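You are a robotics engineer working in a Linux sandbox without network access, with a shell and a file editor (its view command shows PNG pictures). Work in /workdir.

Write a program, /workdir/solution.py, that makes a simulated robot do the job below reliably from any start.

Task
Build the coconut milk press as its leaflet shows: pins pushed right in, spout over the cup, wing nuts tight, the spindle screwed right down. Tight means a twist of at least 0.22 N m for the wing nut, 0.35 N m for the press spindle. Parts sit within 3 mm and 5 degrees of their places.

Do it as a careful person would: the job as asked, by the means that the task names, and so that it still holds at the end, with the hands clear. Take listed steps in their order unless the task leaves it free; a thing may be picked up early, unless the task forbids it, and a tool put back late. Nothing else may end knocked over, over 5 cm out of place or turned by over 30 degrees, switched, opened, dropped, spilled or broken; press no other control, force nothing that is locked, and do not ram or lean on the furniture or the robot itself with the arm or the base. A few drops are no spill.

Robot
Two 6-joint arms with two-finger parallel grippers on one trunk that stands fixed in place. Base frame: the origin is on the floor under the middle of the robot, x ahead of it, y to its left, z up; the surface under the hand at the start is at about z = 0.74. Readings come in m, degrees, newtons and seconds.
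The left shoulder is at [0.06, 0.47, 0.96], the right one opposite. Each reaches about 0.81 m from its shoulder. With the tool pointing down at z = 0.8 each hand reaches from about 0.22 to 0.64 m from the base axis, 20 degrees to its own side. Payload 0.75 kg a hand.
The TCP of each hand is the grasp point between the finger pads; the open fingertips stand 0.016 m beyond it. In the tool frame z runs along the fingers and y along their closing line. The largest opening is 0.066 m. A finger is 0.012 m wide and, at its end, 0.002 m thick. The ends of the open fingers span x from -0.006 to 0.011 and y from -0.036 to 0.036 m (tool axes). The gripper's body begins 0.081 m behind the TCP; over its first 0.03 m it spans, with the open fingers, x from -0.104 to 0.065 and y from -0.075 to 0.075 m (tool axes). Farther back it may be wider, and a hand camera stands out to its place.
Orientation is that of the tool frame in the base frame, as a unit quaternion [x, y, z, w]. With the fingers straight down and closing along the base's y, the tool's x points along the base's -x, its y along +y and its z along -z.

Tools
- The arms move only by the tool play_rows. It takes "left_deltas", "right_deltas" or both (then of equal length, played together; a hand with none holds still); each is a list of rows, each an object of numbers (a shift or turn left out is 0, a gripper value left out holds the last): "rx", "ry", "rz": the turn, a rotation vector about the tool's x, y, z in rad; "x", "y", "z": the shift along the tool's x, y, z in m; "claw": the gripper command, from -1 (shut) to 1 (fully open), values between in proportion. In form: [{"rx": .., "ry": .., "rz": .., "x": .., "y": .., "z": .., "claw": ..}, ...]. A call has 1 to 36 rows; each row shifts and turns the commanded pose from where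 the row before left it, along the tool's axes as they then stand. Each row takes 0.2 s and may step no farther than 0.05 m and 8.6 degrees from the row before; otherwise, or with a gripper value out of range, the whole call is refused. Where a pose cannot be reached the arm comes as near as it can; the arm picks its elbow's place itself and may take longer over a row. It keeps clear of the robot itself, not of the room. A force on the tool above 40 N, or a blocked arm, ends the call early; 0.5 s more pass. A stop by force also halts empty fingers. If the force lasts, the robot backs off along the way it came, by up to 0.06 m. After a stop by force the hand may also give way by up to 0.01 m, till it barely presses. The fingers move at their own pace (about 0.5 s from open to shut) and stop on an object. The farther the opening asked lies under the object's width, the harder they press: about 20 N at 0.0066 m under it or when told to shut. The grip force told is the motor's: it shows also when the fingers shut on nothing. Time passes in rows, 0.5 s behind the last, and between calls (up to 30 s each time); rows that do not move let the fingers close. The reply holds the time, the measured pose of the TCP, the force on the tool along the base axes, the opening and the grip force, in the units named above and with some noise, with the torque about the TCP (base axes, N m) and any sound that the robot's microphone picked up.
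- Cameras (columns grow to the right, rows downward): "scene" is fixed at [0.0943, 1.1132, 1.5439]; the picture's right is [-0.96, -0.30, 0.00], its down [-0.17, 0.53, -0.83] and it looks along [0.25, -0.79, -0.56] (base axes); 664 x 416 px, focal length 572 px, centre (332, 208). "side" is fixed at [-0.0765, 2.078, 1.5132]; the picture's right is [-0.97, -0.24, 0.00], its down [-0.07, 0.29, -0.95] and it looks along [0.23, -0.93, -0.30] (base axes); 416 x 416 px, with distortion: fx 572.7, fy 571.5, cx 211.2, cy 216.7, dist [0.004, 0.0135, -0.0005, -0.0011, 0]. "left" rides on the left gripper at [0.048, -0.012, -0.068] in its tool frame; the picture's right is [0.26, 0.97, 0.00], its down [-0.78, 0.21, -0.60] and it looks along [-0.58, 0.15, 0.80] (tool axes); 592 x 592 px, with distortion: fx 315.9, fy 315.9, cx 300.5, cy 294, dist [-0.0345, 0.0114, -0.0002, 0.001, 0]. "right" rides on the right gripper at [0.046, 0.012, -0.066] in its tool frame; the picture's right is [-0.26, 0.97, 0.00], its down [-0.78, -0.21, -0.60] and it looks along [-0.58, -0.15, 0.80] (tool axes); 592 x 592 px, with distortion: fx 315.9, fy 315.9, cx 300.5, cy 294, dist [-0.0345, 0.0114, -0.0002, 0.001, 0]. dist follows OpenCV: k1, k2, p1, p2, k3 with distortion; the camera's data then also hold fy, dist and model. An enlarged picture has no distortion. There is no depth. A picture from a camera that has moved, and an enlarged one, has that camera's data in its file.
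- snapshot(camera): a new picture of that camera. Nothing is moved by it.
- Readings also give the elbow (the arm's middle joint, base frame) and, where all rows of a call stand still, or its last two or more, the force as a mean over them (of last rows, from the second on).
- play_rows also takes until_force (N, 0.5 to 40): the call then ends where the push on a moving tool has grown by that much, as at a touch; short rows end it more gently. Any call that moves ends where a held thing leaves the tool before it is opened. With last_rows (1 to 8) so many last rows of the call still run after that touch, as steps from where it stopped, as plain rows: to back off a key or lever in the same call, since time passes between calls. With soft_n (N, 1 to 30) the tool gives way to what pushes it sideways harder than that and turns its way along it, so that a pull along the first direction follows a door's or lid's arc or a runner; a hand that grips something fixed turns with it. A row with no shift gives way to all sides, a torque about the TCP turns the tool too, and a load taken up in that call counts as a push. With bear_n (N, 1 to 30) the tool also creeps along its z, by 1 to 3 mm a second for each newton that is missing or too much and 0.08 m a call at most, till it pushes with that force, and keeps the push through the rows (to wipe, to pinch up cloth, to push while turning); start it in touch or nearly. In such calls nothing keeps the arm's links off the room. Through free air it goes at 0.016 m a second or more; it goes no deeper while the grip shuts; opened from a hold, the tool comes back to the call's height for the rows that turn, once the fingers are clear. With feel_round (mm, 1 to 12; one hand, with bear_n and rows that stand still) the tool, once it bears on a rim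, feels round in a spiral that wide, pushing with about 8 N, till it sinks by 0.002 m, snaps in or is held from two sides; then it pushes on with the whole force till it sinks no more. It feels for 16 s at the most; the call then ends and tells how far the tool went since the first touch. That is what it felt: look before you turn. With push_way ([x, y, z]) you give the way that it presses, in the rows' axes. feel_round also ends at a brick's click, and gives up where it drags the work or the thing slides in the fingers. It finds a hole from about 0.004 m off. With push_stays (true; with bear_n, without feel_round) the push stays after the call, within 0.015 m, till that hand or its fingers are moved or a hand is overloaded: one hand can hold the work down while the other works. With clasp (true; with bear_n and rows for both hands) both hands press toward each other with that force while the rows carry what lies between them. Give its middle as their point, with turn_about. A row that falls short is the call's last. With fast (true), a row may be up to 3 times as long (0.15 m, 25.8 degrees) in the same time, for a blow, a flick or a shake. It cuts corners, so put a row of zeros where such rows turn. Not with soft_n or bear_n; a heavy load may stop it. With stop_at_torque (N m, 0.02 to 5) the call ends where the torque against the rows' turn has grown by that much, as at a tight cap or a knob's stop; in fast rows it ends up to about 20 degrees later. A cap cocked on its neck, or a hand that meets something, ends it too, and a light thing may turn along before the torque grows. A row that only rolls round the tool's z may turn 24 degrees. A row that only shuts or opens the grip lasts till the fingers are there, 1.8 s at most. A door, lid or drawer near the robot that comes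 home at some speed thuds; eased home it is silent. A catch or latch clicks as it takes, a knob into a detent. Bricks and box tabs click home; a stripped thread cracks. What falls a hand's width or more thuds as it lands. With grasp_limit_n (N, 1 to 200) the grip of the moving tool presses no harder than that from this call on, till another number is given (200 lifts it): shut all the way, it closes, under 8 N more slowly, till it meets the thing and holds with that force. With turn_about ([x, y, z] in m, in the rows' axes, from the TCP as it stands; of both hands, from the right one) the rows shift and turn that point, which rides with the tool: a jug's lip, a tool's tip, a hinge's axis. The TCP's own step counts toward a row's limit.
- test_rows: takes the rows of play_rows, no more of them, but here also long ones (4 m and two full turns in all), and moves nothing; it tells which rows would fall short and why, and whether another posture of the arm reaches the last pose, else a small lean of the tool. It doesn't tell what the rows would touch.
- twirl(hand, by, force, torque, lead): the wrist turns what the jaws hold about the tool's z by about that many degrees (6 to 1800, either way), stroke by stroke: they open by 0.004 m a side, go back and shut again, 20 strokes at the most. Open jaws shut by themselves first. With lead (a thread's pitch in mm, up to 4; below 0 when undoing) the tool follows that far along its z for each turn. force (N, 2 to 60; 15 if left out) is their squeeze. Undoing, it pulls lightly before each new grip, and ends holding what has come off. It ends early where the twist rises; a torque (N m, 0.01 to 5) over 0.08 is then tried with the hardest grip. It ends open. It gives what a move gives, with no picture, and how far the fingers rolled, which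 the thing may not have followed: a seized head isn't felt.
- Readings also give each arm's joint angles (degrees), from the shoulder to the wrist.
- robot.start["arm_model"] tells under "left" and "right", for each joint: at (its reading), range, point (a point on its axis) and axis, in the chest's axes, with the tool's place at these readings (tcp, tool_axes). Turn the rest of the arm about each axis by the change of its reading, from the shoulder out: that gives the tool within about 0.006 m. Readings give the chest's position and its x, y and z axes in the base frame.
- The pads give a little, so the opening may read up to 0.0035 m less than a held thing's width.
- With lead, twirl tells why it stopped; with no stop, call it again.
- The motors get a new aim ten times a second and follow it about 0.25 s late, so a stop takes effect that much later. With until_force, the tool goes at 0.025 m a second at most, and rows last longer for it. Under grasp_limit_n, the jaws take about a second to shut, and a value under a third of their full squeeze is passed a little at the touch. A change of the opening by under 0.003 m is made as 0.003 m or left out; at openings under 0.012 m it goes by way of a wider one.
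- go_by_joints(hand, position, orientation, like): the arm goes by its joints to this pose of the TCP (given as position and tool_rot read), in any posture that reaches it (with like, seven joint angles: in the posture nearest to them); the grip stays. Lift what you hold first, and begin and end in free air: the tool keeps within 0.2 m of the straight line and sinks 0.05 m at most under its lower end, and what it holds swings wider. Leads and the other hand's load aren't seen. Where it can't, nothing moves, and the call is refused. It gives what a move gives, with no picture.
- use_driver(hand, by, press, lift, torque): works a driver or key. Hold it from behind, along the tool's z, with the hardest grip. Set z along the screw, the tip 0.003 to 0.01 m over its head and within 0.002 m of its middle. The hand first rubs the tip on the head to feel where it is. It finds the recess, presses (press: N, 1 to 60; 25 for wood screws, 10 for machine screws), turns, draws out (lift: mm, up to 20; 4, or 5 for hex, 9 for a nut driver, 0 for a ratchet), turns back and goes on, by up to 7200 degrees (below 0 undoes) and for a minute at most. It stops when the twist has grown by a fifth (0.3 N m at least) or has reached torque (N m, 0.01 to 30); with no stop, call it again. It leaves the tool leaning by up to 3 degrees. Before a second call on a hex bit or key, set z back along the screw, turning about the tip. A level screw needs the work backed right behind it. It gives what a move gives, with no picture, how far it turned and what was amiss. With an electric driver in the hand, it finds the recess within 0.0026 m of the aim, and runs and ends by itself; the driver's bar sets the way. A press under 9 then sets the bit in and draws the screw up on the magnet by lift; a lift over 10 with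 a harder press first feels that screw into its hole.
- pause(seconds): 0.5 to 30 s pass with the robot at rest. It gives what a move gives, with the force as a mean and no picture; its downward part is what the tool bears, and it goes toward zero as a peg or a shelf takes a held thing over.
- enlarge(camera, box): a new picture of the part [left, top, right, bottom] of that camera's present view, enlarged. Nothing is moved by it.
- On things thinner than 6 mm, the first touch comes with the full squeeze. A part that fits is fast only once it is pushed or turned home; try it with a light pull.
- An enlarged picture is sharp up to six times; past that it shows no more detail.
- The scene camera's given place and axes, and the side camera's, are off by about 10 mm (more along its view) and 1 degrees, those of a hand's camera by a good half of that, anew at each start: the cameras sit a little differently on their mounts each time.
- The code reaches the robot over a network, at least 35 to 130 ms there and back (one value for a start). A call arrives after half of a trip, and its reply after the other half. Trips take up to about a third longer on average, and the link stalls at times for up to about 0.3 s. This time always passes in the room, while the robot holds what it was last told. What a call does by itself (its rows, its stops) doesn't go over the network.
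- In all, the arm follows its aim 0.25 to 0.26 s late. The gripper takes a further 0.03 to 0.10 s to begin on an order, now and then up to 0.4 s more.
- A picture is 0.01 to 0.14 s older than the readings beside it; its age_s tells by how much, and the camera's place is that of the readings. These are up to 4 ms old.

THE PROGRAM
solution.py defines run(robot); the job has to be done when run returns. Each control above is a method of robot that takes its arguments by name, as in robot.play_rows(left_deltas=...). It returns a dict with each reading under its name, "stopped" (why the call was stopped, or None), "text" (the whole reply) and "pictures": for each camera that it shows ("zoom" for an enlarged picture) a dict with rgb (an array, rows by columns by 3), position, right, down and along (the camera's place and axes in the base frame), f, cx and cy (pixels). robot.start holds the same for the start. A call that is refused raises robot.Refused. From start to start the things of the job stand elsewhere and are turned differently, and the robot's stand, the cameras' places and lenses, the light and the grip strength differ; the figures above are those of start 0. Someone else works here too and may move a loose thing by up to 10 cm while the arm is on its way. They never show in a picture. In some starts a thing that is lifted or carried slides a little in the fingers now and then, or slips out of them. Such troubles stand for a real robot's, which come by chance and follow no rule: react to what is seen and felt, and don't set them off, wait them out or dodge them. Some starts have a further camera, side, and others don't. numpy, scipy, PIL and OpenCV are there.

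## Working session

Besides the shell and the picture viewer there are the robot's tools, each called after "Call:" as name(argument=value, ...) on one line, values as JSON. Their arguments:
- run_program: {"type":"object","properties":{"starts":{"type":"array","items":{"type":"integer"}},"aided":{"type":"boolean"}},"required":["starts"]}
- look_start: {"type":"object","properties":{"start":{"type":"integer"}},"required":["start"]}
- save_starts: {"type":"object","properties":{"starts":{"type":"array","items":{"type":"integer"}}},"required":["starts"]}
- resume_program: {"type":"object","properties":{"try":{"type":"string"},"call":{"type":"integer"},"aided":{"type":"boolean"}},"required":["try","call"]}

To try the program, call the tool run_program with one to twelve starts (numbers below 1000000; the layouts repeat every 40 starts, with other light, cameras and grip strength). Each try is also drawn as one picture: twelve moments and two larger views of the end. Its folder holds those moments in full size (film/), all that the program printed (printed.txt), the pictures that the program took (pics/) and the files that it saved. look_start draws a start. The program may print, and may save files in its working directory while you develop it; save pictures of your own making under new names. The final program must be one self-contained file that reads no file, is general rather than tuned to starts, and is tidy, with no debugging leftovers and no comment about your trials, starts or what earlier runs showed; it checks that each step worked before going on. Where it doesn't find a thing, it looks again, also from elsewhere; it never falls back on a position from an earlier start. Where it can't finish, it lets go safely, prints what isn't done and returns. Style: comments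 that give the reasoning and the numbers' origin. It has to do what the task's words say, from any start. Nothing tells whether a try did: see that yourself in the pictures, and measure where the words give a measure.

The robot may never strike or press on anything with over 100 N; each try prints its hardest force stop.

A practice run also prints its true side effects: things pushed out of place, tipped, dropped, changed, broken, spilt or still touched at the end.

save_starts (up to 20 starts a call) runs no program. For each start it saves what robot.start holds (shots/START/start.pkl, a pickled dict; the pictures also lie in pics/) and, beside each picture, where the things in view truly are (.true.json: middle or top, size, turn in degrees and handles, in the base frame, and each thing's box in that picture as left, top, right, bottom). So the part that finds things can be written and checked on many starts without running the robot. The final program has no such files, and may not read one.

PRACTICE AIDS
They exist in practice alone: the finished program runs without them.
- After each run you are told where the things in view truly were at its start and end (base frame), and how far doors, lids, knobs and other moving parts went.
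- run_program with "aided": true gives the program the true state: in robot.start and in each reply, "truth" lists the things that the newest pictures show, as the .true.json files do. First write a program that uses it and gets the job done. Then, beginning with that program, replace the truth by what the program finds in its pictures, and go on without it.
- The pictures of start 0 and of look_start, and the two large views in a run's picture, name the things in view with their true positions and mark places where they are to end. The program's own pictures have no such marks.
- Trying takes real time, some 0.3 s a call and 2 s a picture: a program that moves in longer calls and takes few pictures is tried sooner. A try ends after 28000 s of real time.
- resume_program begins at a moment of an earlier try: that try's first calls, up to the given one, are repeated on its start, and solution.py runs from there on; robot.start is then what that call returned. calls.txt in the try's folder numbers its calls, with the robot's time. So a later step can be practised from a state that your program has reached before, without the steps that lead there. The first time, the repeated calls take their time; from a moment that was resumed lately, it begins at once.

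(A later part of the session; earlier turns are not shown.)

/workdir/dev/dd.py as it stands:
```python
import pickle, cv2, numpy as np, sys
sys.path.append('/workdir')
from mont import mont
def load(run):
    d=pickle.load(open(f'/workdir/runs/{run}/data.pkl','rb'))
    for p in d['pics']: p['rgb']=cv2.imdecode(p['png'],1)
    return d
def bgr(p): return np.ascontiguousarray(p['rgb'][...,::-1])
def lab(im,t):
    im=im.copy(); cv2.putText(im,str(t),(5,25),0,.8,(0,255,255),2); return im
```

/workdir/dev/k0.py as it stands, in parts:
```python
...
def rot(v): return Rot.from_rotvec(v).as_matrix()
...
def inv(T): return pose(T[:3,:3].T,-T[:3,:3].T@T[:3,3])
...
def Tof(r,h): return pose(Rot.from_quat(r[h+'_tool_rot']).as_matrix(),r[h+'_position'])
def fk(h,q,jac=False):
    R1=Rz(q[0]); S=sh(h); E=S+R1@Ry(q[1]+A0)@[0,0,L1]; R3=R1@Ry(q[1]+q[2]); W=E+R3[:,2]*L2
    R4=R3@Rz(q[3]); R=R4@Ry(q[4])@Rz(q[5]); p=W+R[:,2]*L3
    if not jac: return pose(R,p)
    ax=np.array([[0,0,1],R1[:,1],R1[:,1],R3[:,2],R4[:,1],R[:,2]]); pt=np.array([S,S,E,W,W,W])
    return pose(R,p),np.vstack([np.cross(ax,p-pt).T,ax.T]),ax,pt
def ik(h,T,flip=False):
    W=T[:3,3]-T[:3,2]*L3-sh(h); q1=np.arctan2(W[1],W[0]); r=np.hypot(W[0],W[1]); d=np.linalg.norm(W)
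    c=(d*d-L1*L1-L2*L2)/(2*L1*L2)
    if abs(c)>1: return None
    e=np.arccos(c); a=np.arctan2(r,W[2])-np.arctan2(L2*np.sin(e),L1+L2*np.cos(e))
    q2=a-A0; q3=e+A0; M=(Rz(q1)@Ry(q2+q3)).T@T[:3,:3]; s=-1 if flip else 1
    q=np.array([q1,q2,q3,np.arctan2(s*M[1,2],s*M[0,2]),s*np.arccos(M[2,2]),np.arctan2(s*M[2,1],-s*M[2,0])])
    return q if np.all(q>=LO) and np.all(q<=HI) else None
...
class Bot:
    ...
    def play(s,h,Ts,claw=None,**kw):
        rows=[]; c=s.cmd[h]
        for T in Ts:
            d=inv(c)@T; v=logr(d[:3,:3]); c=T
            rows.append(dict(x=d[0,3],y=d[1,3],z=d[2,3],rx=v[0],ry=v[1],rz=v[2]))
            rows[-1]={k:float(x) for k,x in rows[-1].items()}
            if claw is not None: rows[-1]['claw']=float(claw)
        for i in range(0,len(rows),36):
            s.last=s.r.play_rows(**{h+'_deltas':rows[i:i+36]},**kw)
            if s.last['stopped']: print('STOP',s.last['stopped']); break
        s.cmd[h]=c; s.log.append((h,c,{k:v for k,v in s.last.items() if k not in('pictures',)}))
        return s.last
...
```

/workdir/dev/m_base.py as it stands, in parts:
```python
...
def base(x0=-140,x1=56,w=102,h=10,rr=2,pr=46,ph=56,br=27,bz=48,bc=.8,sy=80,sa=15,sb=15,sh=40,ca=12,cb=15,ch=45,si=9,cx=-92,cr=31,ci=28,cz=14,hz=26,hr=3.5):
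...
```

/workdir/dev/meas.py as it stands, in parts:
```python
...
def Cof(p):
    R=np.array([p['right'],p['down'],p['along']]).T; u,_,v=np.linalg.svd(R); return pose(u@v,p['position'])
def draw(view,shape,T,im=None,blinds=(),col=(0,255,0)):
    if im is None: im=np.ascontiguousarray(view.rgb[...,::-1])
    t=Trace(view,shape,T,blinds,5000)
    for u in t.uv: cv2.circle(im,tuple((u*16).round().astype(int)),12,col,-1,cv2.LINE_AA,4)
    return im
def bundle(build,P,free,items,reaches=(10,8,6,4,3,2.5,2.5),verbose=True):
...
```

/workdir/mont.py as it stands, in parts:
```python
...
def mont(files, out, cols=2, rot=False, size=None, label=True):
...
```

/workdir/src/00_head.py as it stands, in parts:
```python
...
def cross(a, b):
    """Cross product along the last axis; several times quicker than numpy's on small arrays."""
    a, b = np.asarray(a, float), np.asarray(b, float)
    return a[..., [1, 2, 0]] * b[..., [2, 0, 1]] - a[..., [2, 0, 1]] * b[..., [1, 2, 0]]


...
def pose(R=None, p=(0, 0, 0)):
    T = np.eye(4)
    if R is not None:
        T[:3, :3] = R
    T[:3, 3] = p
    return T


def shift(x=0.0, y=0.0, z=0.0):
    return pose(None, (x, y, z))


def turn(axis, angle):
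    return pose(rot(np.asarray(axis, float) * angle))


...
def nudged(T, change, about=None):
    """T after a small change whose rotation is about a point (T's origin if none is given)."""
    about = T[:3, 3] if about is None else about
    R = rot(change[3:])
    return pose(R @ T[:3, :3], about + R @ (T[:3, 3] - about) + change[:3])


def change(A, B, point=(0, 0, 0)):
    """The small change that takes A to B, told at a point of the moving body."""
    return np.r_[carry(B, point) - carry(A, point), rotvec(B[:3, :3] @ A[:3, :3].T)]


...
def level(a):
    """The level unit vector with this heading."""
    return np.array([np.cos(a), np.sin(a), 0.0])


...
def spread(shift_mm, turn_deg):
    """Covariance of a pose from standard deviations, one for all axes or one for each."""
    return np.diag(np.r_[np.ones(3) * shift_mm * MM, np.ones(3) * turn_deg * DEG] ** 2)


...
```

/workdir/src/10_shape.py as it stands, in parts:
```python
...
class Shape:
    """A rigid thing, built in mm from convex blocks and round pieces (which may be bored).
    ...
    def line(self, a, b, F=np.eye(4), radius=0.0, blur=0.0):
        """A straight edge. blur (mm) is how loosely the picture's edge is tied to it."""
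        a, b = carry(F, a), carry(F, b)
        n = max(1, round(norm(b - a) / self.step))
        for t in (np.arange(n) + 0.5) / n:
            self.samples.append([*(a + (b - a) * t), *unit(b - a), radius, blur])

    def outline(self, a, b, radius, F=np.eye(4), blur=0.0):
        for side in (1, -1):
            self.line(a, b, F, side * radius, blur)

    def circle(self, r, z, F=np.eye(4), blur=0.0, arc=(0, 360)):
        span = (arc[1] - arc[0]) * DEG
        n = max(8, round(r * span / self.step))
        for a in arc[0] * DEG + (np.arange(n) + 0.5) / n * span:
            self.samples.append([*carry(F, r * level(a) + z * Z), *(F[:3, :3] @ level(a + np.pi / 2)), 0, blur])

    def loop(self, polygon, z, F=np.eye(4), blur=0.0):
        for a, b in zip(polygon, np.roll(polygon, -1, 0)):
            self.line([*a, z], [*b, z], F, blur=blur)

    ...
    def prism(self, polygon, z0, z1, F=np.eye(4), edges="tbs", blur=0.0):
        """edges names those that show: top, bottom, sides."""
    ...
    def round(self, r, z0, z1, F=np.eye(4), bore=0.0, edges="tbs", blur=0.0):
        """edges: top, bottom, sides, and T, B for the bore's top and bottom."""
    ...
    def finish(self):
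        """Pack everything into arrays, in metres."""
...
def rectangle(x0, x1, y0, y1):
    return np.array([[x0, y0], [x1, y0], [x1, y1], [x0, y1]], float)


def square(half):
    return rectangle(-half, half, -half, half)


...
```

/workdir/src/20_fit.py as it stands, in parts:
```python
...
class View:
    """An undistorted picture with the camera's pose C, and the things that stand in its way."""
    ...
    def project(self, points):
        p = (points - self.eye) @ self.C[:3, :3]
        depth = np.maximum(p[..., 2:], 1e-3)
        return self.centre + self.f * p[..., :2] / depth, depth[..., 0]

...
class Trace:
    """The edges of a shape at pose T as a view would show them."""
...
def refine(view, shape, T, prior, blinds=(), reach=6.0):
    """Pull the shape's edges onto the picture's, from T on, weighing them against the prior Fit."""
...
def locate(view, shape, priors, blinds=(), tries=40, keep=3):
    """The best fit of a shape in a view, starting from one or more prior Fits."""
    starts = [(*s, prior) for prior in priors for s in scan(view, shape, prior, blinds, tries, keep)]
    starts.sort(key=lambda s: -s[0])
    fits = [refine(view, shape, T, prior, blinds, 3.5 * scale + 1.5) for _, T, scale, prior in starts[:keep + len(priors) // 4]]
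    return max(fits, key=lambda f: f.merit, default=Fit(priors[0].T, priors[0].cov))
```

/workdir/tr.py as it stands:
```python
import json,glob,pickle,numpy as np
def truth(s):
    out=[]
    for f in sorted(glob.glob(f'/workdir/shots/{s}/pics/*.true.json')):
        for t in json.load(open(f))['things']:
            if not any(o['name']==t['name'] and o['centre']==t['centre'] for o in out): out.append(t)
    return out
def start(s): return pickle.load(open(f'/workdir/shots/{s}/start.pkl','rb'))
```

View /workdir/v/i1.png

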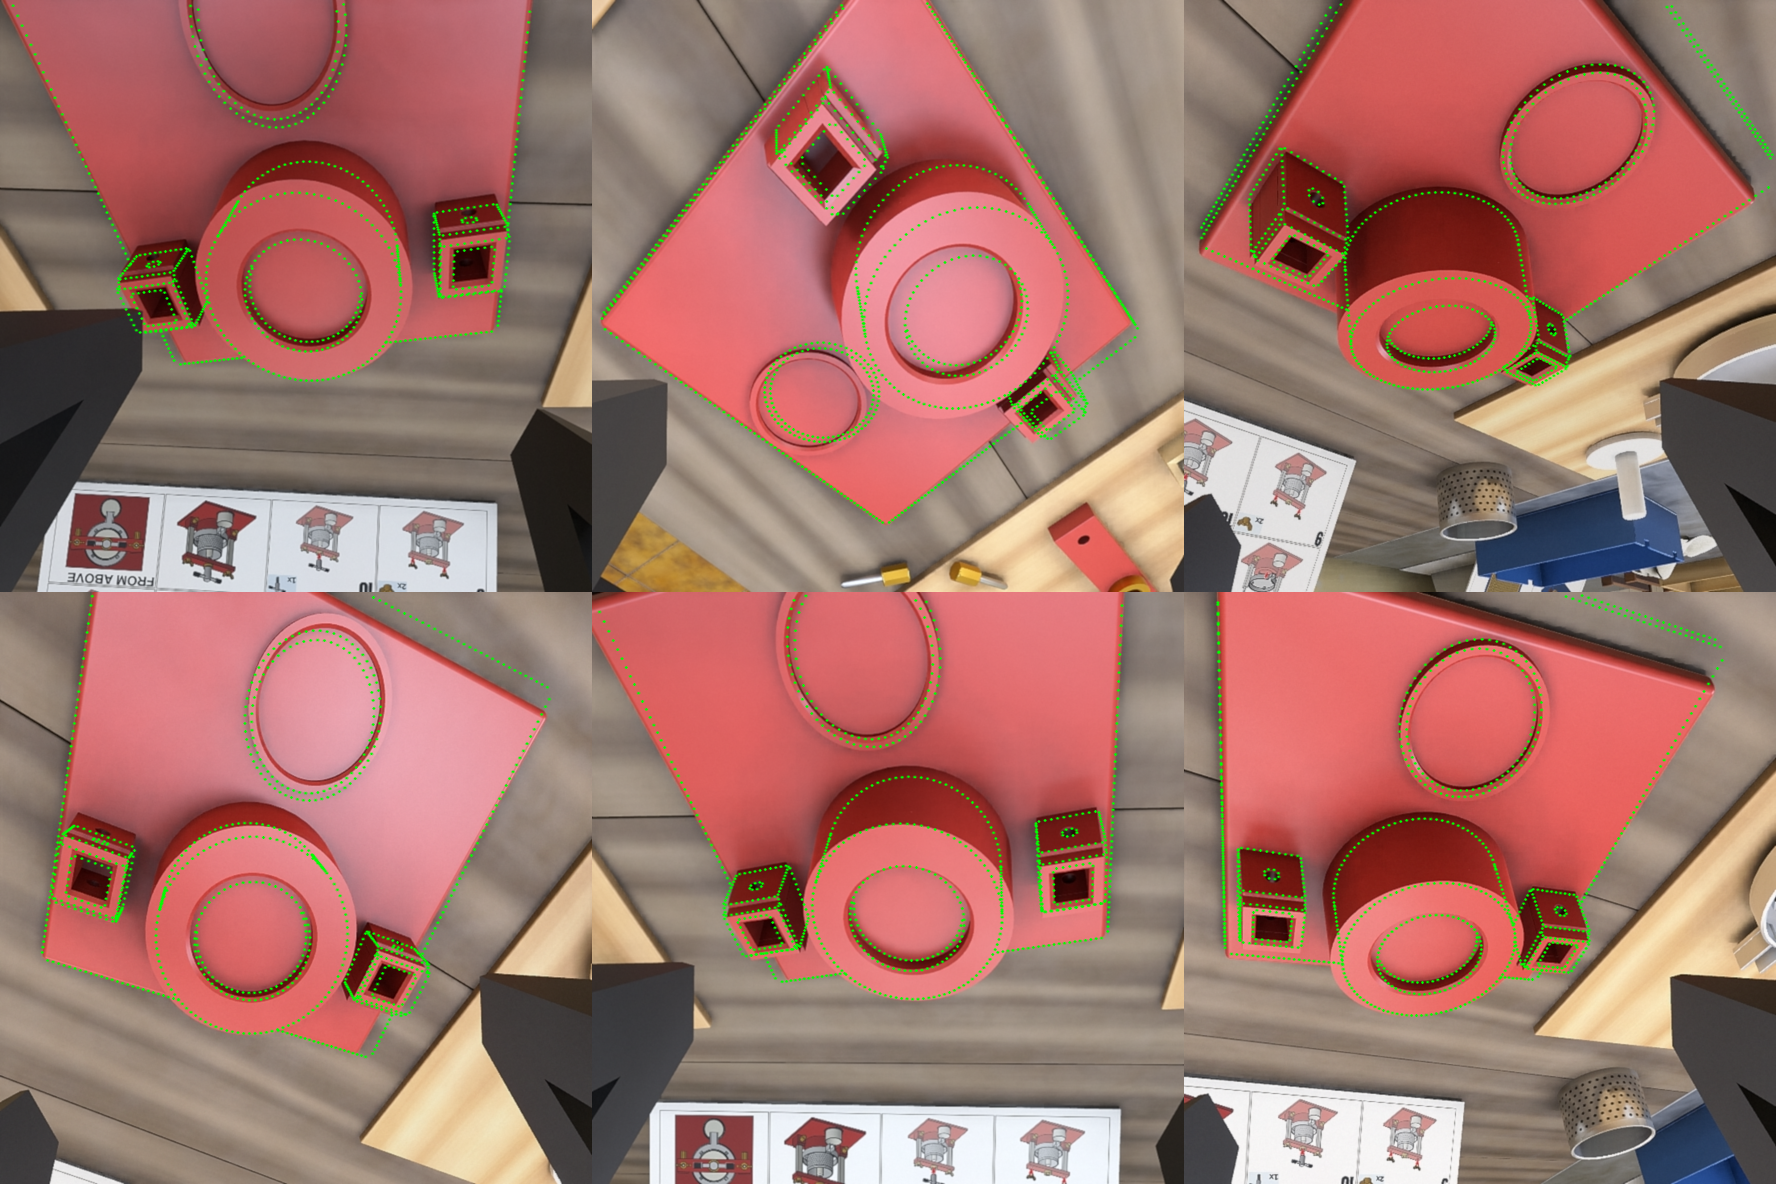

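```bash
cd /workdir/dev; cat > m_base2.py <<'EOF'
from m_base import *
import inspect
def defaults(f): return {k:float(v.default) for k,v in inspect.signature(f).parameters.items()}
if __name__=='__main__':
    P=defaults(base); P.update(x0=-132,x1=64,pr=50,br=28,cx=-94)
    V=[]
    for run,c,yaw in (('005_start23',[.406,-.003,.74],10),('005_start7',[.432,.056,.74],-3)):
        for p in load(run)['pics'][::2]: V.append((View(p,Cof(p)),pose(rot(Z*yaw*DEG),c)@shift(.034)))
    for it in range(3):
        S=base(**P); items=[]
        for v,T in V:
            f=locate(v,S,[Fit(T,spread(14,2))],tries=80); f=refine(v,S,f.T,Fit(f.T,spread(10,3)),reach=10); items.append([v,f.T,f.score])
        items.sort(key=lambda i:-i[2]); print(np.array([i[2] for i in items])); items=items[:36]
        bundle(base,P,[k for k in P if k not in('w','rr')],items,(14,12,10,8,6,4,3,2.5) if it==0 else (6,4,3,2.5,2.5))
    S=base(**P)
    mont([draw(i[0],S,i[1]) for i in items[::12]],'../v/i2.png',cols=3)
EOF
time python3 m_base2.py
```

```text
[0.62 0.59 0.58 0.58 0.58 0.58 0.57 0.56 0.56 0.56 0.56 0.55 0.55 0.55 0.55 0.55 0.55 0.55 0.55 0.55 0.54 0.54 0.54 0.54 0.54 0.54 0.54 0.53 0.53 0.53 0.52 0.52 0.52 0.52 0.52 0.52 0.51 0.51 0.51
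 0.51 0.5  0.5  0.5  0.49 0.48 0.48 0.48 0.47 0.46 0.45 0.44 0.21]
{'x0': -130.66, 'x1': 65.53, 'h': 8.9, 'pr': 51.97, 'ph': 53.34, 'br': 30.65, 'bz': 44.42, 'bc': -0.06, 'sy': 80.04, 'sa': 16.1, 'sb': 14.27, 'sh': 40.14, 'ca': 14.48, 'cb': 14.51, 'ch': 44.67, 'si': 10.19, 'cx': -94.31, 'cr': 30.62, 'ci': 27.7, 'cz': 9.26, 'hz': 25.49, 'hr': 3.29} score 0.74 36
[0.83 0.82 0.82 0.81 0.81 0.81 0.81 0.8  0.8  0.8  0.79 0.79 0.79 0.79 0.78 0.78 0.78 0.78 0.78 0.77 0.77 0.77 0.77 0.77 0.77 0.77 0.76 0.76 0.76 0.76 0.75 0.75 0.75 0.74 0.74 0.74 0.71 0.71 0.71
 0.71 0.7  0.7  0.7  0.68 0.68 0.68 0.68 0.65 0.65 0.64 0.63 0.31]
{'x0': -130.3, 'x1': 65.55, 'h': 7.17, 'pr': 51.95, 'ph': 51.47, 'br': 30.6, 'bz': 42.7, 'bc': -0.13, 'sy': 79.99, 'sa': 16.13, 'sb': 14.24, 'sh': 38.86, 'ca': 14.48, 'cb': 14.51, 'ch': 42.88, 'si': 10.2, 'cx': -94.23, 'cr': 30.62, 'ci': 27.5, 'cz': 7.55, 'hz': 23.68, 'hr': 3.32} score 0.77 36
[0.85 0.84 0.84 0.83 0.82 0.82 0.82 0.82 0.82 0.81 0.81 0.8  0.8  0.8  0.8  0.8  0.79 0.79 0.79 0.79 0.79 0.78 0.78 0.78 0.78 0.78 0.78 0.77 0.76 0.76 0.75 0.75 0.75 0.74 0.73 0.71 0.7  0.7  0.69
 0.68 0.68 0.67 0.66 0.66 0.66 0.65 0.63 0.62 0.62 0.6  0.6  0.35]
{'x0': -130.23, 'x1': 65.55, 'h': 4.77, 'pr': 51.93, 'ph': 49.1, 'br': 30.59, 'bz': 40.33, 'bc': -0.15, 'sy': 79.97, 'sa': 16.12, 'sb': 14.22, 'sh': 36.53, 'ca': 14.48, 'cb': 14.51, 'ch': 40.54, 'si': 10.18, 'cx': -94.21, 'cr': 30.61, 'ci': 27.46, 'cz': 5.19, 'hz': 21.33, 'hr': 3.32} score 0.78 36
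real	0m33.641s
user	0m32.063s
sys	0m0.842s
```

View /workdir/v/i2.png

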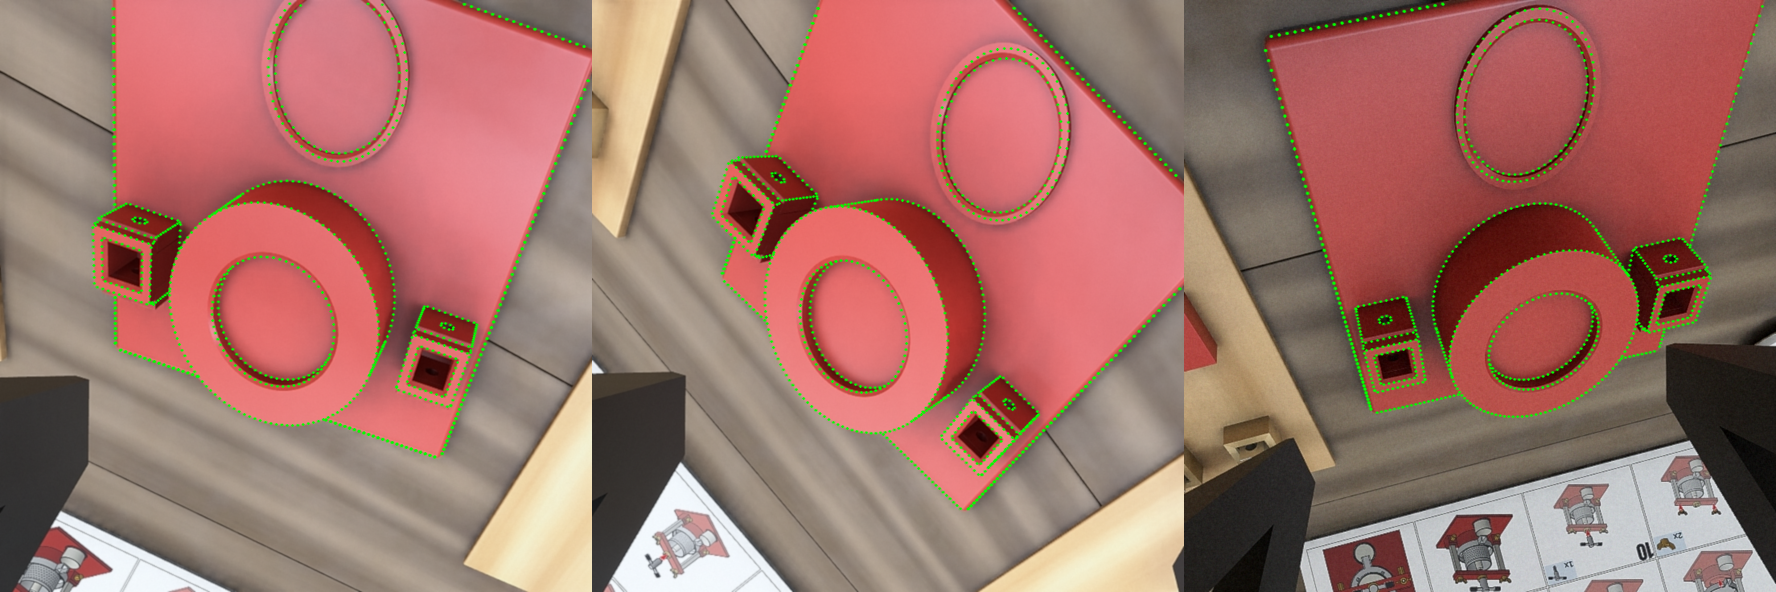

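```bash
cd /workdir/dev; cat > m_base3.py <<'EOF'
from m_base2 import *
P=defaults(base); P.update(x0=-130,x1=66,h=12,pr=52,ph=56,br=30.6,bz=47.3,bc=0,sy=80,sa=16.1,sb=14.4,sh=43.4,ca=14.5,cb=14.5,ch=47.4,si=10.2,cx=-94,cr=32.5,ci=28.5,cz=16,hz=28.2,hr=3.3)
V=[]
for run,c,yaw in (('005_start23',[.406,-.003,.74],10),('005_start7',[.432,.056,.74],-3)):
    for p in load(run)['pics']: V.append((View(p,Cof(p)),pose(rot(Z*yaw*DEG),c)@shift(.032),run,p))
def fitall(V):
    S=base(**P); items=[]
    for v,T,run,p in V:
        f=locate(v,S,[Fit(T,spread(18,2))],tries=80); f=refine(v,S,f.T,Fit(f.T,spread(10,3)),reach=5); items.append([v,f.T,f.score,run,p]); v.cache={}
    return items
items=fitall(V[::2]); items.sort(key=lambda i:-i[2]); items=items[:36]
bundle(base,P,[k for k in P if k not in('w','ph')],items,(5,4,3,2.5,2.5,2.5,2.5))
for i in items: i[0].cache={}
items=fitall(V); print(np.array([i[2] for i in items]))
pickle.dump([(i[3],i[4]['cam'],i[4]['read'],i[4]['cmd'],i[0].C,inv(i[0].C)@i[1],i[2]) for i in items],open('calib.pkl','wb'))
EOF
time python3 m_base3.py
cat > c1.py <<'EOF'
import k0, pickle, numpy as np
from meas import *
from scipy.optimize import least_squares
data=pickle.load(open('calib.pkl','rb'))
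import sys; from tr import start
def grav(h,q):
    T,J,ax,pt=k0.fk(h,q,True); S,E,W=pt[0],pt[2],pt[3]
    ms=[(.8,(S+E)/2,2),(.75,(E+W)/2,4),(.85,W+T[:3,2]*.075-T[:3,0]*.008,6)]
    return np.array([sum(m*9.81*np.cross(c-pt[j],[0,0,-1])@ax[j] for m,c,n in ms if j<n) for j in range(6)])
for run,s,c,yaw in (('005_start23',23,[.406,-.003,.74],10),('005_start7',7,[.432,.056,.74],-3)):
  B=pose(rot(Z*yaw*DEG),c)@shift(.032)
  for h in HANDS:
    L=[d for d in data if d[0]==run and d[1]==h and d[6]>.6]
    S=start(s); M=inv(k0.Tof(S,h))@Cof(S['pictures'][h])
    print(run,h,len(L))
    rows=[]
    for d in L:
        Tt=B@inv(d[5])@inv(M); Tr=d[4]@inv(M); q=k0.ik(h,Tr); qt=k0.ik(h,Tt)
        if qt is not None: rows.append(np.r_[q/DEG,(qt-q)/DEG,grav(h,q)[1:5],change(Tr,Tt)*[1e3,1e3,1e3,57,57,57]])
    rows=np.array(rows); np.set_printoptions(precision=1)
    if s==23 and h=='left': print(rows)
    print('mean',rows.mean(0)[6:],'\nstd ',rows.std(0)[6:])
EOF
python3 c1.py
```

```text
{'x0': -129.97, 'x1': 66.31, 'h': 12.44, 'rr': 5.7, 'pr': 51.98, 'br': 30.53, 'bz': 47.36, 'bc': -0.06, 'sy': 79.96, 'sa': 16.11, 'sb': 14.26, 'sh': 43.68, 'ca': 14.49, 'cb': 14.5, 'ch': 47.41, 'si': 10.2, 'cx': -93.93, 'cr': 31.96, 'ci': 28.94, 'cz': 16.02, 'hz': 28.31, 'hr': 3.33} score 0.80 36
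[0.58 0.78 0.87 0.68 0.84 0.64 0.84 0.67 0.84 0.8  0.81 0.79 0.86 0.84 0.67 0.71 0.81 0.63 0.85 0.59 0.8  0.71 0.85 0.75 0.83 0.72 0.77 0.79 0.68 0.84 0.75 0.75 0.82 0.86 0.69 0.63 0.83 0.57 0.85
 0.87 0.83 0.78 0.84 0.81 0.76 0.86 0.67 0.66 0.76 0.85 0.68 0.83 0.4  0.83 0.55 0.8  0.75 0.51 0.5  0.78 0.62 0.54 0.57 0.57 0.76 0.56 0.56 0.56 0.54 0.55 0.6  0.55 0.83 0.4  0.59 0.83 0.84 0.51
 0.82 0.73 0.58 0.67 0.67 0.64 0.61 0.73 0.78 0.74 0.76 0.85 0.82 0.7  0.84 0.65 0.64 0.78 0.77 0.68 0.81 0.75 0.79 0.69 0.67 0.79]
005_start23 left 24
[[ -42.6   28.1   70.4  -16.1   68.1  110.4   -3.1    1.5   -0.4    5.1   -1.1   -2.     7.5    3.7    0.2    0.1   -7.4  -11.1  -14.2    3.6   -2.9   -1.7]
 [ -57.    15.7   69.5    0.3   81.9  -68.3   -0.4    2.    -0.7    4.2   -1.2    0.6    6.5    3.8   -0.1    0.2   14.2   -2.1  -11.2    2.4   -3.5   -0.8]
 [ -72.3  -13.4  128.2   35.1   36.5  -74.2    2.2    3.    -3.7   -0.7   -1.     6.3    3.4    3.6   -0.2    0.2   17.2  -14.6    5.7    1.3   -2.2   -2.9]
 [ -59.7    1.9   99.4    3.8   53.5  -95.5   -0.3    2.    -0.5    4.2   -1.4    0.7    5.2    3.8   -0.1    0.3   12.2   -2.9   -9.7    2.4   -3.7   -1.9]
 [ -70.8   -5.4  117.6   39.9   40.9   49.5   -0.9    3.9   -4.4    1.1    1.2    2.5    4.3    3.7   -0.2    0.2    4.3  -21.3    1.4    2.1   -1.9   -2.4]
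 [ -49.4   24.1   63.2   -8.9   81.7  -81.9   -0.7    1.2    0.8    4.3   -2.     0.6    7.2    3.7    0.     0.1    9.8    1.3  -15.9    2.8   -3.4   -0.9]
 [ -94.4   10.5  110.9   53.6   62.8 -113.3    1.2    2.9   -5.8    1.9    1.1    4.4    5.4    3.2   -0.4   -0.2   11.9  -25.    12.7    0.8   -2.7   -1.9]
 [ -58.8   29.1   67.8    8.    73.   -48.8   -0.5    3.1   -3.3    4.3    0.3    0.7    7.6    3.7   -0.1    0.2   14.2   -6.1   -8.2    2.5   -3.6   -1.6]
 [ -56.4   46.2   36.8    2.1   94.5  -87.7   -0.4    1.     0.5    4.3   -1.5    0.5    8.7    3.6   -0.1    0.    10.6    2.9  -11.5    2.4   -3.5   -0.6]
 [ -56.7   27.6   73.3    7.3   65.4   26.9   -1.8    3.9   -4.3    4.6    0.9   -0.6    7.5    3.7   -0.     0.2    6.1  -14.8   -9.6    2.7   -3.5   -1.9]
 [ -39.9    3.9  101.2  -20.    48.6  126.1   -3.8    1.5    0.2    6.    -2.2   -3.     5.3    3.7    0.2    0.2   -7.6  -12.5  -14.5    3.6   -2.8   -2.2]
 [ -69.9   18.6   77.6   19.7   73.5  -59.8   -0.1    2.4   -2.     4.2   -0.7    1.     6.7    3.7   -0.3    0.1   15.5   -7.6   -3.7    1.6   -4.    -1.7]
 [ -56.4   21.    82.7    2.6   58.6  -83.9   -0.4    2.2   -1.2    4.3   -0.8    0.6    6.9    3.7   -0.1    0.2   12.    -2.2  -10.6    2.6   -3.5   -2.1]
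 [ -58.    15.2   87.     9.9   59.    23.8   -0.8    4.4   -5.5    2.6    2.     1.1    6.5    3.8   -0.1    0.3   11.2  -15.9   -5.1    2.5   -2.    -2. ]
 [ -41.5   30.7   67.9  -16.9   72.3   29.2   -1.6    4.3   -5.1    3.6    1.5   -0.9    7.7    3.7    0.2    0.1    6.7  -11.7  -14.7    3.    -1.7   -1.6]
 [ -44.4   24.    68.6   -8.9   74.5   66.5   -2.8    2.7   -2.2    4.9   -0.4   -1.7    7.2    3.8    0.2    0.2   -0.   -13.6  -13.2    3.3   -3.    -1.4]
 [ -84.4   12.4   98.3   41.8   59.4 -172.2    1.     2.1   -2.7    2.2    0.2    2.7    5.9    3.5   -0.4   -0.    14.1  -10.3    3.4    1.4   -2.7   -1.7]
 [ -57.9   39.    43.5    6.6   93.3  -10.3   -1.     4.5   -5.8    4.3    1.4    0.4    8.3    3.7   -0.1    0.1   11.1   -9.   -10.4    2.4   -3.5   -0.6]
 [ -38.2   21.1   66.5  -15.2   78.9   98.2   -3.4    1.1    0.2    5.2   -1.5   -2.     7.     3.7    0.2    0.1   -5.2  -12.1  -13.8    3.7   -2.8   -0.9]
 [ -48.5   11.6   77.3   -4.9   76.7    0.1   -0.3    4.9   -5.6    2.9    2.     0.8    6.2    3.8    0.1    0.2   18.    -9.7   -8.7    2.9   -1.5   -1.1]
 [ -49.4   12.6   87.5   -6.7   61.1  -30.1   -1.3    3.1   -2.6    4.7   -0.4   -0.3    6.2    3.8    0.     0.3   11.2   -8.3  -11.4    3.    -3.3   -1.8]
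 [ -69.1   36.3   57.1   23.7   79.3  106.7   -0.8    2.2   -1.8    2.8    0.2    0.5    8.1    3.7   -0.2    0.1    3.9   -6.1   -7.1    1.7   -2.4   -1.3]
 [ -42.3   10.5   81.9  -16.9   73.1  -49.9   -1.4    2.3   -0.8    4.6   -1.5    0.1    6.     3.8    0.1    0.2    9.8   -3.7  -16.1    3.4   -3.1   -1.3]
 [ -62.8   46.4   35.4   14.    92.4  117.4   -0.4    3.3   -4.3    2.     2.     0.9    8.7    3.6   -0.1    0.     4.2   -3.2   -8.3    1.9   -1.3   -0.5]]
mean [-0.9  2.7 -2.5  3.6 -0.1  0.6  6.7  3.7 -0.   0.1  8.2 -9.2 -8.1  2.5 -2.9 -1.5] 
std  [1.4 1.1 2.1 1.5 1.3 2.  1.3 0.1 0.2 0.1 7.1 6.6 7.2 0.7 0.7 0.6]
005_start23 right 25
mean [ 0.6 -0.1  1.   0.2 -3.2 -0.   6.2  3.6  0.   0.1  0.4  7.8 -1.5  1.6 -1.3  0.3] 
std  [0.5 0.9 1.9 1.2 1.4 1.5 1.6 0.1 0.2 0.1 4.7 4.8 3.7 1.  0.8 1. ]
005_start7 left 10
mean [ 2.5  0.3 -1.7 -5.9  0.8 -3.4  6.3  3.7 -0.1  0.1  3.8  0.8  4.3 -4.2  4.9  6. ] 
std  [ 1.4  2.   2.8  1.3  1.8  2.1  1.6  0.2  0.2  0.1  4.2 10.4  3.7  0.6  1.   0.7]
005_start7 right 25
mean [-1.8  1.2 -3.5  1.7  4.9 -2.2  6.7  3.7 -0.   0.2  6.  -8.6  5.2 -1.   2.3  0.6] 
std  [0.5 1.9 3.4 1.3 1.8 1.8 1.2 0.1 0.2 0.1 4.2 5.1 2.5 1.2 0.6 1. ]
real	0m19.370s
user	0m18.295s
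sys	0m0.830s
```

```bash
cd /workdir/dev; cat > m_base4.py <<'EOF'
from m_base2 import *
P=defaults(base); P.update(x0=-130,x1=66,h=12,rr=2.5,pr=52,ph=56,br=30.5,bz=47.3,bc=0,sy=80,sa=16.1,sb=14.3,sh=43.5,ca=14.5,cb=14.5,ch=47.4,si=10.2,cx=-94,cr=32,ci=29,cz=16,hz=28.2,hr=3.3)
S=base(**P); out=[]
for run,c,yaw in (('005_start23',[.406,-.003,.74],10),('005_start7',[.432,.056,.74],-3)):
    for p in load(run)['pics']:
        v=View(p,Cof(p)); T=pose(rot(Z*yaw*DEG),c)@shift(.032)
        f=locate(v,S,[Fit(T,spread(18,3))],tries=100)
        for k in range(3):
            g=locate(v,S,[Fit(f.T,spread(6,2.5))],tries=60,keep=4)
            if g.score<f.score+.02: break
            f=g
        f=refine(v,S,f.T,Fit(f.T,spread(10,3)),reach=3)
        out.append((run,p['cam'],p['read'],p['cmd'],v.C,inv(v.C)@f.T,f.score))
print(np.array([o[6] for o in out])); pickle.dump(out,open('calib.pkl','wb'))
EOF
python3 m_base4.py
cat > c2.py <<'EOF'
import k0, pickle, numpy as np
from meas import *
from scipy.optimize import least_squares
data=pickle.load(open('calib.pkl','rb'))
import sys; from tr import start
def grav(h,q):
    T,J,ax,pt=k0.fk(h,q,True); S,E,W=pt[0],pt[2],pt[3]
    ms=[(.8,(S+E)/2,2),(.75,(E+W)/2,4),(.85,W+T[:3,2]*.075-T[:3,0]*.008,6)]
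    return np.array([sum(m*9.81*cross(c-pt[j],[0,0,-1])@ax[j] for m,c,n in ms if j<n) for j in range(6)])
for run,s,c,yaw in (('005_start23',23,[.406,-.003,.74],10),('005_start7',7,[.432,.056,.74],-3)):
  B=pose(rot(Z*yaw*DEG),c)@shift(.032)
  for h in HANDS:
    L=[d for d in data if d[0]==run and d[1]==h and d[6]>.72]
    S=start(s); M=inv(k0.Tof(S,h))@Cof(S['pictures'][h])
    Q=[k0.ik(h,d[4]@inv(M)) for d in L]; G=[grav(h,q) for q in Q]; E=[k0.ik(h,d[3][h])-q for d,q in zip(L,Q)]
    print(run,h,len(L))
    for mode in ('off','off+mount','off+mount+sag','off+mount+sag+play','all+scale'):
        def res(x):
            r=[]
            for d,q,g,e in zip(L,Q,G,E):
                dq=x[:6]*DEG+('sag' in mode or 'all' in mode)*x[12:18]*DEG*g+('play' in mode or 'all' in mode)*x[18:24]*DEG*np.tanh(g/.05)+('all' in mode)*x[24:30]*DEG*q
                Bp=k0.fk(h,q+dq)@nudged(M,np.r_[x[6:9]*MM,x[9:12]*DEG]*(mode!='off'))@d[5]
                r.append(change(B,Bp)*[1e3,1e3,1e3,57*3,57*3,57*3])
            return np.r_[np.ravel(r),x*.05]
        o=least_squares(res,np.zeros(30),loss='soft_l1'); r=o.fun[:-30].reshape(-1,6); x=o.x
        print('  %-20s rms'%mode,np.sqrt((r**2).mean(0))/[1,1,1,3,3,3],*( [] if mode=='off' else ['off',x[:6],'mount',x[6:12],'sag',x[13:18],'play',x[19:24]]+([x[24:]] if 'all' in mode else [])))
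EOF
python3 c2.py
```

```text
[0.68 0.77 0.86 0.76 0.82 0.74 0.84 0.64 0.84 0.83 0.8  0.76 0.87 0.85 0.8  0.79 0.8  0.73 0.84 0.7  0.77 0.81 0.85 0.82 0.83 0.81 0.74 0.77 0.7  0.83 0.84 0.75 0.8  0.84 0.76 0.66 0.82 0.75 0.85
 0.85 0.79 0.71 0.83 0.8  0.79 0.85 0.64 0.66 0.79 0.86 0.81 0.84 0.62 0.8  0.74 0.8  0.72 0.7  0.65 0.78 0.69 0.77 0.75 0.8  0.8  0.72 0.73 0.8  0.81 0.76 0.77 0.66 0.82 0.7  0.78 0.82 0.83 0.77
 0.79 0.7  0.7  0.65 0.69 0.65 0.73 0.71 0.76 0.72 0.72 0.84 0.8  0.71 0.84 0.66 0.64 0.78 0.79 0.71 0.78 0.69 0.77 0.71 0.64 0.77]
005_start23 left 23
  off                  rms [6.99 6.02 2.27 0.14 0.23 0.07]
  off+mount            rms [0.41 0.76 0.54 0.34 0.2  0.13] off [-1.4   0.75 -0.71  4.25  0.1  -0.77] mount [-9.27  0.54 10.56 -0.03  0.07  0.59] sag [0. 0. 0. 0. 0.] play [0. 0. 0. 0. 0.]
  off+mount+sag        rms [0.32 0.47 0.46 0.2  0.28 0.11] off [-1.43  1.76  1.34  4.3   0.19 -0.67] mount [-8.87  0.76  8.39  0.03  0.06  0.43] sag [-0.08 -0.66 -0.63  0.02  1.42] play [0. 0. 0. 0. 0.]
  off+mount+sag+play   rms [0.29 0.46 0.45 0.19 0.28 0.1 ] off [-1.45  0.86  0.53  4.32  0.26 -0.68] mount [-8.92  0.76  8.38  0.03  0.07  0.43] sag [-0.07 -0.59 -0.51  0.47 -1.24] play [ 0.86  0.53 -0.02 -0.17  0.15]
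  all+scale            rms [0.28 0.31 0.42 0.17 0.26 0.13] off [-2.    0.91 -0.59  4.36 -0.01 -0.63] mount [-8.78  0.89  6.63  0.03  0.06  0.36] sag [-0.06 -0.03 -0.15 -0.39 -2.22] play [ 0.91 -0.59 -0.   -0.01  0.22] [-0.58  0.08  0.12  0.06  0.08 -0.04]
005_start23 right 21
  off                  rms [3.84 4.78 1.69 0.21 0.38 0.12]
  off+mount            rms [0.7  0.88 1.11 0.14 0.29 0.06] off [ 0.77 -0.44  0.88 -0.21 -2.77  0.25] mount [-3.52 -0.76  3.3  -0.13 -0.43  0.12] sag [0. 0. 0. 0. 0.] play [0. 0. 0. 0. 0.]
  off+mount+sag        rms [0.49 0.46 0.49 0.16 0.21 0.07] off [ 0.79 -1.85  1.42 -0.22 -2.87  0.31] mount [-4.22 -0.8   5.45 -0.1  -0.35  0.07] sag [ 0.13 -0.02  0.57  0.04 -0.72] play [0. 0. 0. 0. 0.]
  off+mount+sag+play   rms [0.44 0.45 0.5  0.17 0.21 0.07] off [ 0.79 -0.94  0.49 -0.24 -2.54  0.34] mount [-4.22 -0.74  5.49 -0.11 -0.34  0.04] sag [ 0.13  0.1   0.62  0.33 -1.29] play [-0.94  0.49 -0.01 -0.4   0.04]
  all+scale            rms [0.31 0.28 0.34 0.13 0.14 0.11] off [-0.17 -1.48  1.67 -0.27 -1.65  0.37] mount [-4.4  -0.71  9.91 -0.1  -0.27  0.02] sag [ 0.25 -0.51 -1.21 -0.08  0.64] play [-1.48  1.67 -0.01 -0.23 -0.35] [ 1.07 -0.59 -0.09 -0.84 -0.43  0.13]
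005_start7 left 19
  off                  rms [4.97 3.87 1.17 0.25 0.23 0.16]
  off+mount            rms [0.54 0.63 0.5  0.31 0.15 0.11] off [ 2.14 -0.54  0.59 -5.83 -0.25 -3.53] mount [-6.6  -2.09 -1.44 -0.16 -0.06 -0.36] sag [0. 0. 0. 0. 0.] play [0. 0. 0. 0. 0.]
  off+mount+sag        rms [0.37 0.43 0.34 0.27 0.21 0.12] off [ 2.12 -1.17  0.82 -5.79 -0.18 -3.55] mount [-6.9  -2.    0.13 -0.14 -0.06 -0.39] sag [ 0.05 -0.02  0.62 -0.19 -0.09] play [0. 0. 0. 0. 0.]
  off+mount+sag+play   rms [0.37 0.43 0.33 0.27 0.21 0.12] off [ 2.12 -0.59  0.47 -5.79 -0.26 -3.54] mount [-6.92 -1.99  0.15 -0.14 -0.06 -0.39] sag [ 0.05 -0.05  0.36 -0.31 -0.74] play [-0.59  0.47  0.05  0.1   0.04]
  all+scale            rms [0.34 0.3  0.39 0.25 0.21 0.11] off [ 2.45 -0.74  1.5  -5.8  -0.41 -3.58] mount [-7.13 -2.07  1.08 -0.13 -0.1  -0.32] sag [ 0.11 -0.52  0.94  0.98 -0.34] play [-0.74  1.5   0.04  0.06  0.02] [ 0.36 -0.49 -0.21  0.43  0.07  0.  ]
005_start7 right 13
  off                  rms [3.44 7.5  2.02 0.46 0.51 0.18]
  off+mount            rms [0.77 0.45 0.49 0.17 0.33 0.15] off [-1.21  0.2  -1.03  1.78  2.98 -3.14] mount [-3.76 -6.36 -2.65  0.26  0.19  1.11] sag [0. 0. 0. 0. 0.] play [0. 0. 0. 0. 0.]
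  off+mount+sag        rms [0.61 0.47 0.38 0.15 0.23 0.16] off [-1.32  0.53 -0.8   1.95  2.78 -3.2 ] mount [-3.56 -6.25 -3.06  0.28  0.15  1.02] sag [-0.02 -0.13 -0.27  1.75 -1.34] play [0. 0. 0. 0. 0.]
  off+mount+sag+play   rms [0.53 0.46 0.36 0.15 0.24 0.16] off [-1.31  0.21 -0.6   1.93  4.1  -3.19] mount [-3.56 -6.23 -3.05  0.27  0.16  1.01] sag [-0.01 -0.03 -0.18  2.24  0.58] play [ 0.21 -0.6   0.   -1.44 -0.11]
  all+scale            rms [0.51 0.48 0.33 0.15 0.23 0.16] off [-0.96 -0.51  0.47  1.93  3.37 -3.2 ] mount [-3.51 -6.22 -4.59  0.28  0.11  1.  ] sag [ 0.31 -0.55  0.8   2.73  0.68] play [-0.51  0.48 -0.   -1.04 -0.25] [-0.36 -1.7  -0.11  0.48  0.05  0.02]
```

```bash
cd /workdir/dev; cat > m_parts.py <<'EOF'
from m_base2 import *
from tr import truth
def cup(r=27,h=38,ri=25.2,fl=2,rb=27):
    s=Shape(2); s.round(r,fl,h,bore=ri,edges='tTB'); s.round(rb,0,fl,edges='b',blur=.2); s.outline(0*Z,h*Z,r); return s.finish()
def pan(r=60,h=30,ri=57.5,fl=11,z0=8,L=86,w=11,wi=8.5,sh=26,lr=43.5,lR=50,lw=3.5,lh=21):
    s=Shape(3); s.round(r,fl,h,bore=ri,edges=''); s.round(r,z0,fl,edges=''); s.outline(z0*Z,h*Z,r); s.round(30,0,z0,edges='')
    for R,z in((r,h),(ri,h),(ri,fl),(r,z0)): s.circle(R,z,arc=(-167,167))
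    for sg in(1,-1):
        s.prism(rectangle(-L,-r-1,sg*wi,sg*w),z0,sh,edges='')
        s.line([-L,sg*w,sh],[-r-1,sg*w,sh]); s.line([-L,sg*wi,sh],[-r-1,sg*wi,sh]); s.line([-L,sg*wi,fl],[-r-1,sg*wi,fl]);s.line([-L,sg*w,z0],[-r-1,sg*w,z0]); s.line([-L,sg*w,z0],[-L,sg*w,sh])
    s.line([-L,-wi,fl],[-L,wi,fl])
    for k in range(4): s.prism(rectangle(lr,lR,-lw,lw),fl,lh,turn(Z,(45+90*k)*DEG),edges='tb',blur=.3)
    return s.finish()
def basket(r=42.5,h=65,ri=40):
    s=Shape(2.5); s.round(r,0,h,bore=ri,edges='tTBbs'); return s.finish()
def plunger(r=39,t=8,rs=10,h=74,rt=8,ch=2):
    s=Shape(2); s.round(r,0,t,edges='tb'); s.round(rs,t,h-ch,edges='s'); s.circle(rt,h); s.circle(rs,h-ch,blur=.3); s.circle(rs,t,blur=.4); return s.finish()
def post(a=8,h=140,H=166,r=4,zl=24,zh=16,rh=3.3,rt=3):
    s=Shape(2); s.prism(square(a),0,h,edges='t'); s.round(r,h,H-1.2,edges='bs'); s.circle(rt,H); s.loop(square(a),zl)
    for p in square(a): s.line([*p,19],[*p,h])
    s.circle(rh,-a,shift(0,0,zh)@ALONG_X,arc=(90,270)); return s.finish()
def pin(R=8.08,L=20,r=3,tip=31,ch=3,rt=1.3):
    s=Shape(1); s.prism(np.array([R*level(k*60*DEG)[:2] for k in range(6)]),-L,0,blur=.1); s.round(r,0,tip-ch,edges='s'); s.circle(rt,tip)
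    return s.finish()
def nut(r=8.5,h=13,ri=4,t=1.6,ax=8.5,az=4.5,bx=19,bz=11,cx=21,cz=21,dx=15,dz=23,ex=7,ez=13):
    s=Shape(1); s.round(r,0,h,bore=ri,edges='tbsTB')
    for sg in(1,-1): s.prism(np.array([[ax,az],[bx,bz],[cx,cz],[dx,dz],[ex,ez]])*[sg,1],-t,t,turn(X,np.pi/2),edges='tb',blur=.1)
    return s.finish()
def head(L=96,w=15,h=16,r=15,H=26,ri=8.7,hy=80,hr=4.5):
    s=Shape(2.5); s.prism(rectangle(-w,w,-L,L),0,h); s.round(r,h,H,bore=ri,edges='tbsT')
    for y in(hy,-hy): s.circle(hr,h,shift(0,y))
    return s.finish()
def spindle(r=7.7,z1=42,R=12,H=86,zb=76,rb=4.5,k0=31,k1=55,rk=7.5,rt=5.5):
    s=Shape(1.5); s.round(r,2,z1,edges='s',blur=.3); s.circle(rt,0); s.round(R,z1,H); F=shift(0,0,zb)@ALONG_Y
    s.round(rb,-k0,k0,F,edges='s')
    for sg in(1,-1):
        G=F@turn(X,np.pi*(sg<0)); s.round(rk,k0+1.5,k1-2,G,edges='sb'); s.circle(rk-2,k1,G,blur=.3)
    return s.finish()
def board(w=125,l=150,t=8,px=100,p1=85,p2=25,a=14,ph=26,ai=10,sx=90,sy=-60,sr=17,sH=50,si=9):
    s=Shape(3); s.prism(rectangle(-l,l,-w,w),0,t,blur=.3)
    for y in(p1,p2): s.prism(square(a),t,ph,shift(px,y)); s.loop(square(ai),ph,shift(px,y))
    s.round(sr,t,sH,shift(sx,sy),bore=si,edges='tbsT'); return s.finish()
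def poses(name,t,S):
    c=np.array(t['centre']); y=t['yaw']*DEG; out=[]
    if name in('white milk cup','press basket','press plunger','drip pan','press post','press crosshead','press frame board'): Rs=[rot(Z*(y+np.pi/2))]
    elif name=='locking pin': Rs=[rot(Z*(y+k*np.pi))@ALONG_Y[:3,:3]@rot(Z*j*30*DEG) for k in(0,1) for j in (0,1)]
    else:
        b=rot(Z*np.pi/2) if name=='press spindle' else np.eye(3)
        Rs=[rot(Z*(y+k*np.pi))@rot(X*t['tilt']*DEG)@b for k in(0,1)]
    return [pose(R,c-R@S.middle) for R in Rs]
B={'white milk cup':(cup,['r']),'drip pan':(pan,['r','h']),'press basket':(basket,['r']),'press plunger':(plunger,['r']),'press post':(post,['H','h']),'locking pin':(pin,['tip','L']),'wing nut':(nut,['r']),'press crosshead':(head,['L']),'press spindle':(spindle,['R','H']),'press frame board':(board,['w','l'])}
def gather(name,S,runs=(('006_start4',4),('006_start10',10)),wide=(14,3.5)):
    items=[]
    for run,s in runs:
        n=0
        for p in load(run)['pics']:
            if p['tag']==name or name=='press frame board' and p['tag'] in('press post','press crosshead','press spindle'):
                ts=[t for t in truth(s) if t['name']==name]; v=View(p,Cof(p))
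                if len(ts)>1: ts=[min(ts,key=lambda t:norm(v.project(np.array(t['centre']))[0]-296))]
                tl=max(wide[1],ts[0]['tilt'] if ts[0]['tilt']<30 else 0)
                f=locate(v,S,[Fit(T,spread(wide[0],[tl,tl,wide[1]])) for T in poses(name,ts[0],S)],tries=80)
                for k in range(2):
                    g=locate(v,S,[Fit(f.T,spread(4,2.5))],tries=60,keep=4)
                    if g.score>f.score: f=g
                items.append([v,f.T,f.score])
    items.sort(key=lambda i:-i[2]); return items
if __name__=='__main__':
    ims=[]
    for name in (sys.argv[1:] or B):
        f,fix=B[name]; P=defaults(f)
        for it in range(2):
            items=gather(name,f(**P)); items=items[:max(8,len(items)*2//3)]
            if it: print(name,np.array([i[2] for i in items]))
            bundle(f,P,[k for k in P if k not in fix],items,(14,12,10,8,6,4,3,2.5) if it==0 else (6,4,3,2.5,2.5),verbose=it)
        for i in (items[0],items[4]):
            S=f(**P); im=draw(i[0],S,i[1]); u=Trace(i[0],S,i[1]).uv; a=np.maximum(u.min(0)-15,0).astype(int); b=(u.max(0)+15).astype(int); ims.append(np.ascontiguousarray(im[a[1]:b[1],a[0]:b[0]]))
    mont(ims,'../v/i3.png',cols=5,size=380)
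EOF
rm -f ../v/i3.png; time python3 m_parts.py
```

```text
white milk cup [0.79 0.78 0.77 0.77 0.76 0.76 0.76 0.76 0.76]
{'h': 42.6, 'ri': 25.46, 'fl': 5.16, 'rb': 25.24} score 0.77 9
drip pan [0.86 0.86 0.86 0.85 0.85 0.84 0.83 0.83 0.83]
{'ri': 57.0, 'fl': 13.08, 'z0': 9.14, 'L': 85.89, 'w': 10.77, 'wi': 8.34, 'sh': 26.79, 'lr': 43.6, 'lR': 50.24, 'lw': 4.16, 'lh': 18.01} score 0.86 9
press basket [0.85 0.84 0.83 0.83 0.82 0.81 0.8  0.79 0.77]
{'h': 66.22, 'ri': 40.62} score 0.81 9
press plunger [0.9  0.9  0.9  0.9  0.89 0.89 0.88 0.87]Traceback (most recent call last):
  File "/workdir/dev/m_parts.py", line 74, in <module>
    bundle(f,P,[k for k in P if k not in fix],items,(14,12,10,8,6,4,3,2.5) if it==0 else (6,4,3,2.5,2.5),verbose=it)
    ~~~~~~^^^^^^^^^^^^^^^^^^^^^^^^^^^^^^^^^^^^^^^^^^^^^^^^^^^^^^^^^^^^^^^^^^^^^^^^^^^^^^^^^^^^^^^^^^^^^^^^^^^^^^^^^^
  File "/workdir/dev/meas.py", line 18, in bundle
    S2=build(**{**P,k:P[k]+1e-3}); assert len(S2.points)==len(S.points),k; dS.append(S2)
                                          ^^^^^^^^^^^^^^^^^^^^^^^^^^^^^
AssertionError: rs

real	0m25.198s
user	0m24.178s
sys	0m0.654s
```

View /workdir/v/i3.png

```text
The path /workdir/v/i3.png does not exist. Please provide a valid path.
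```

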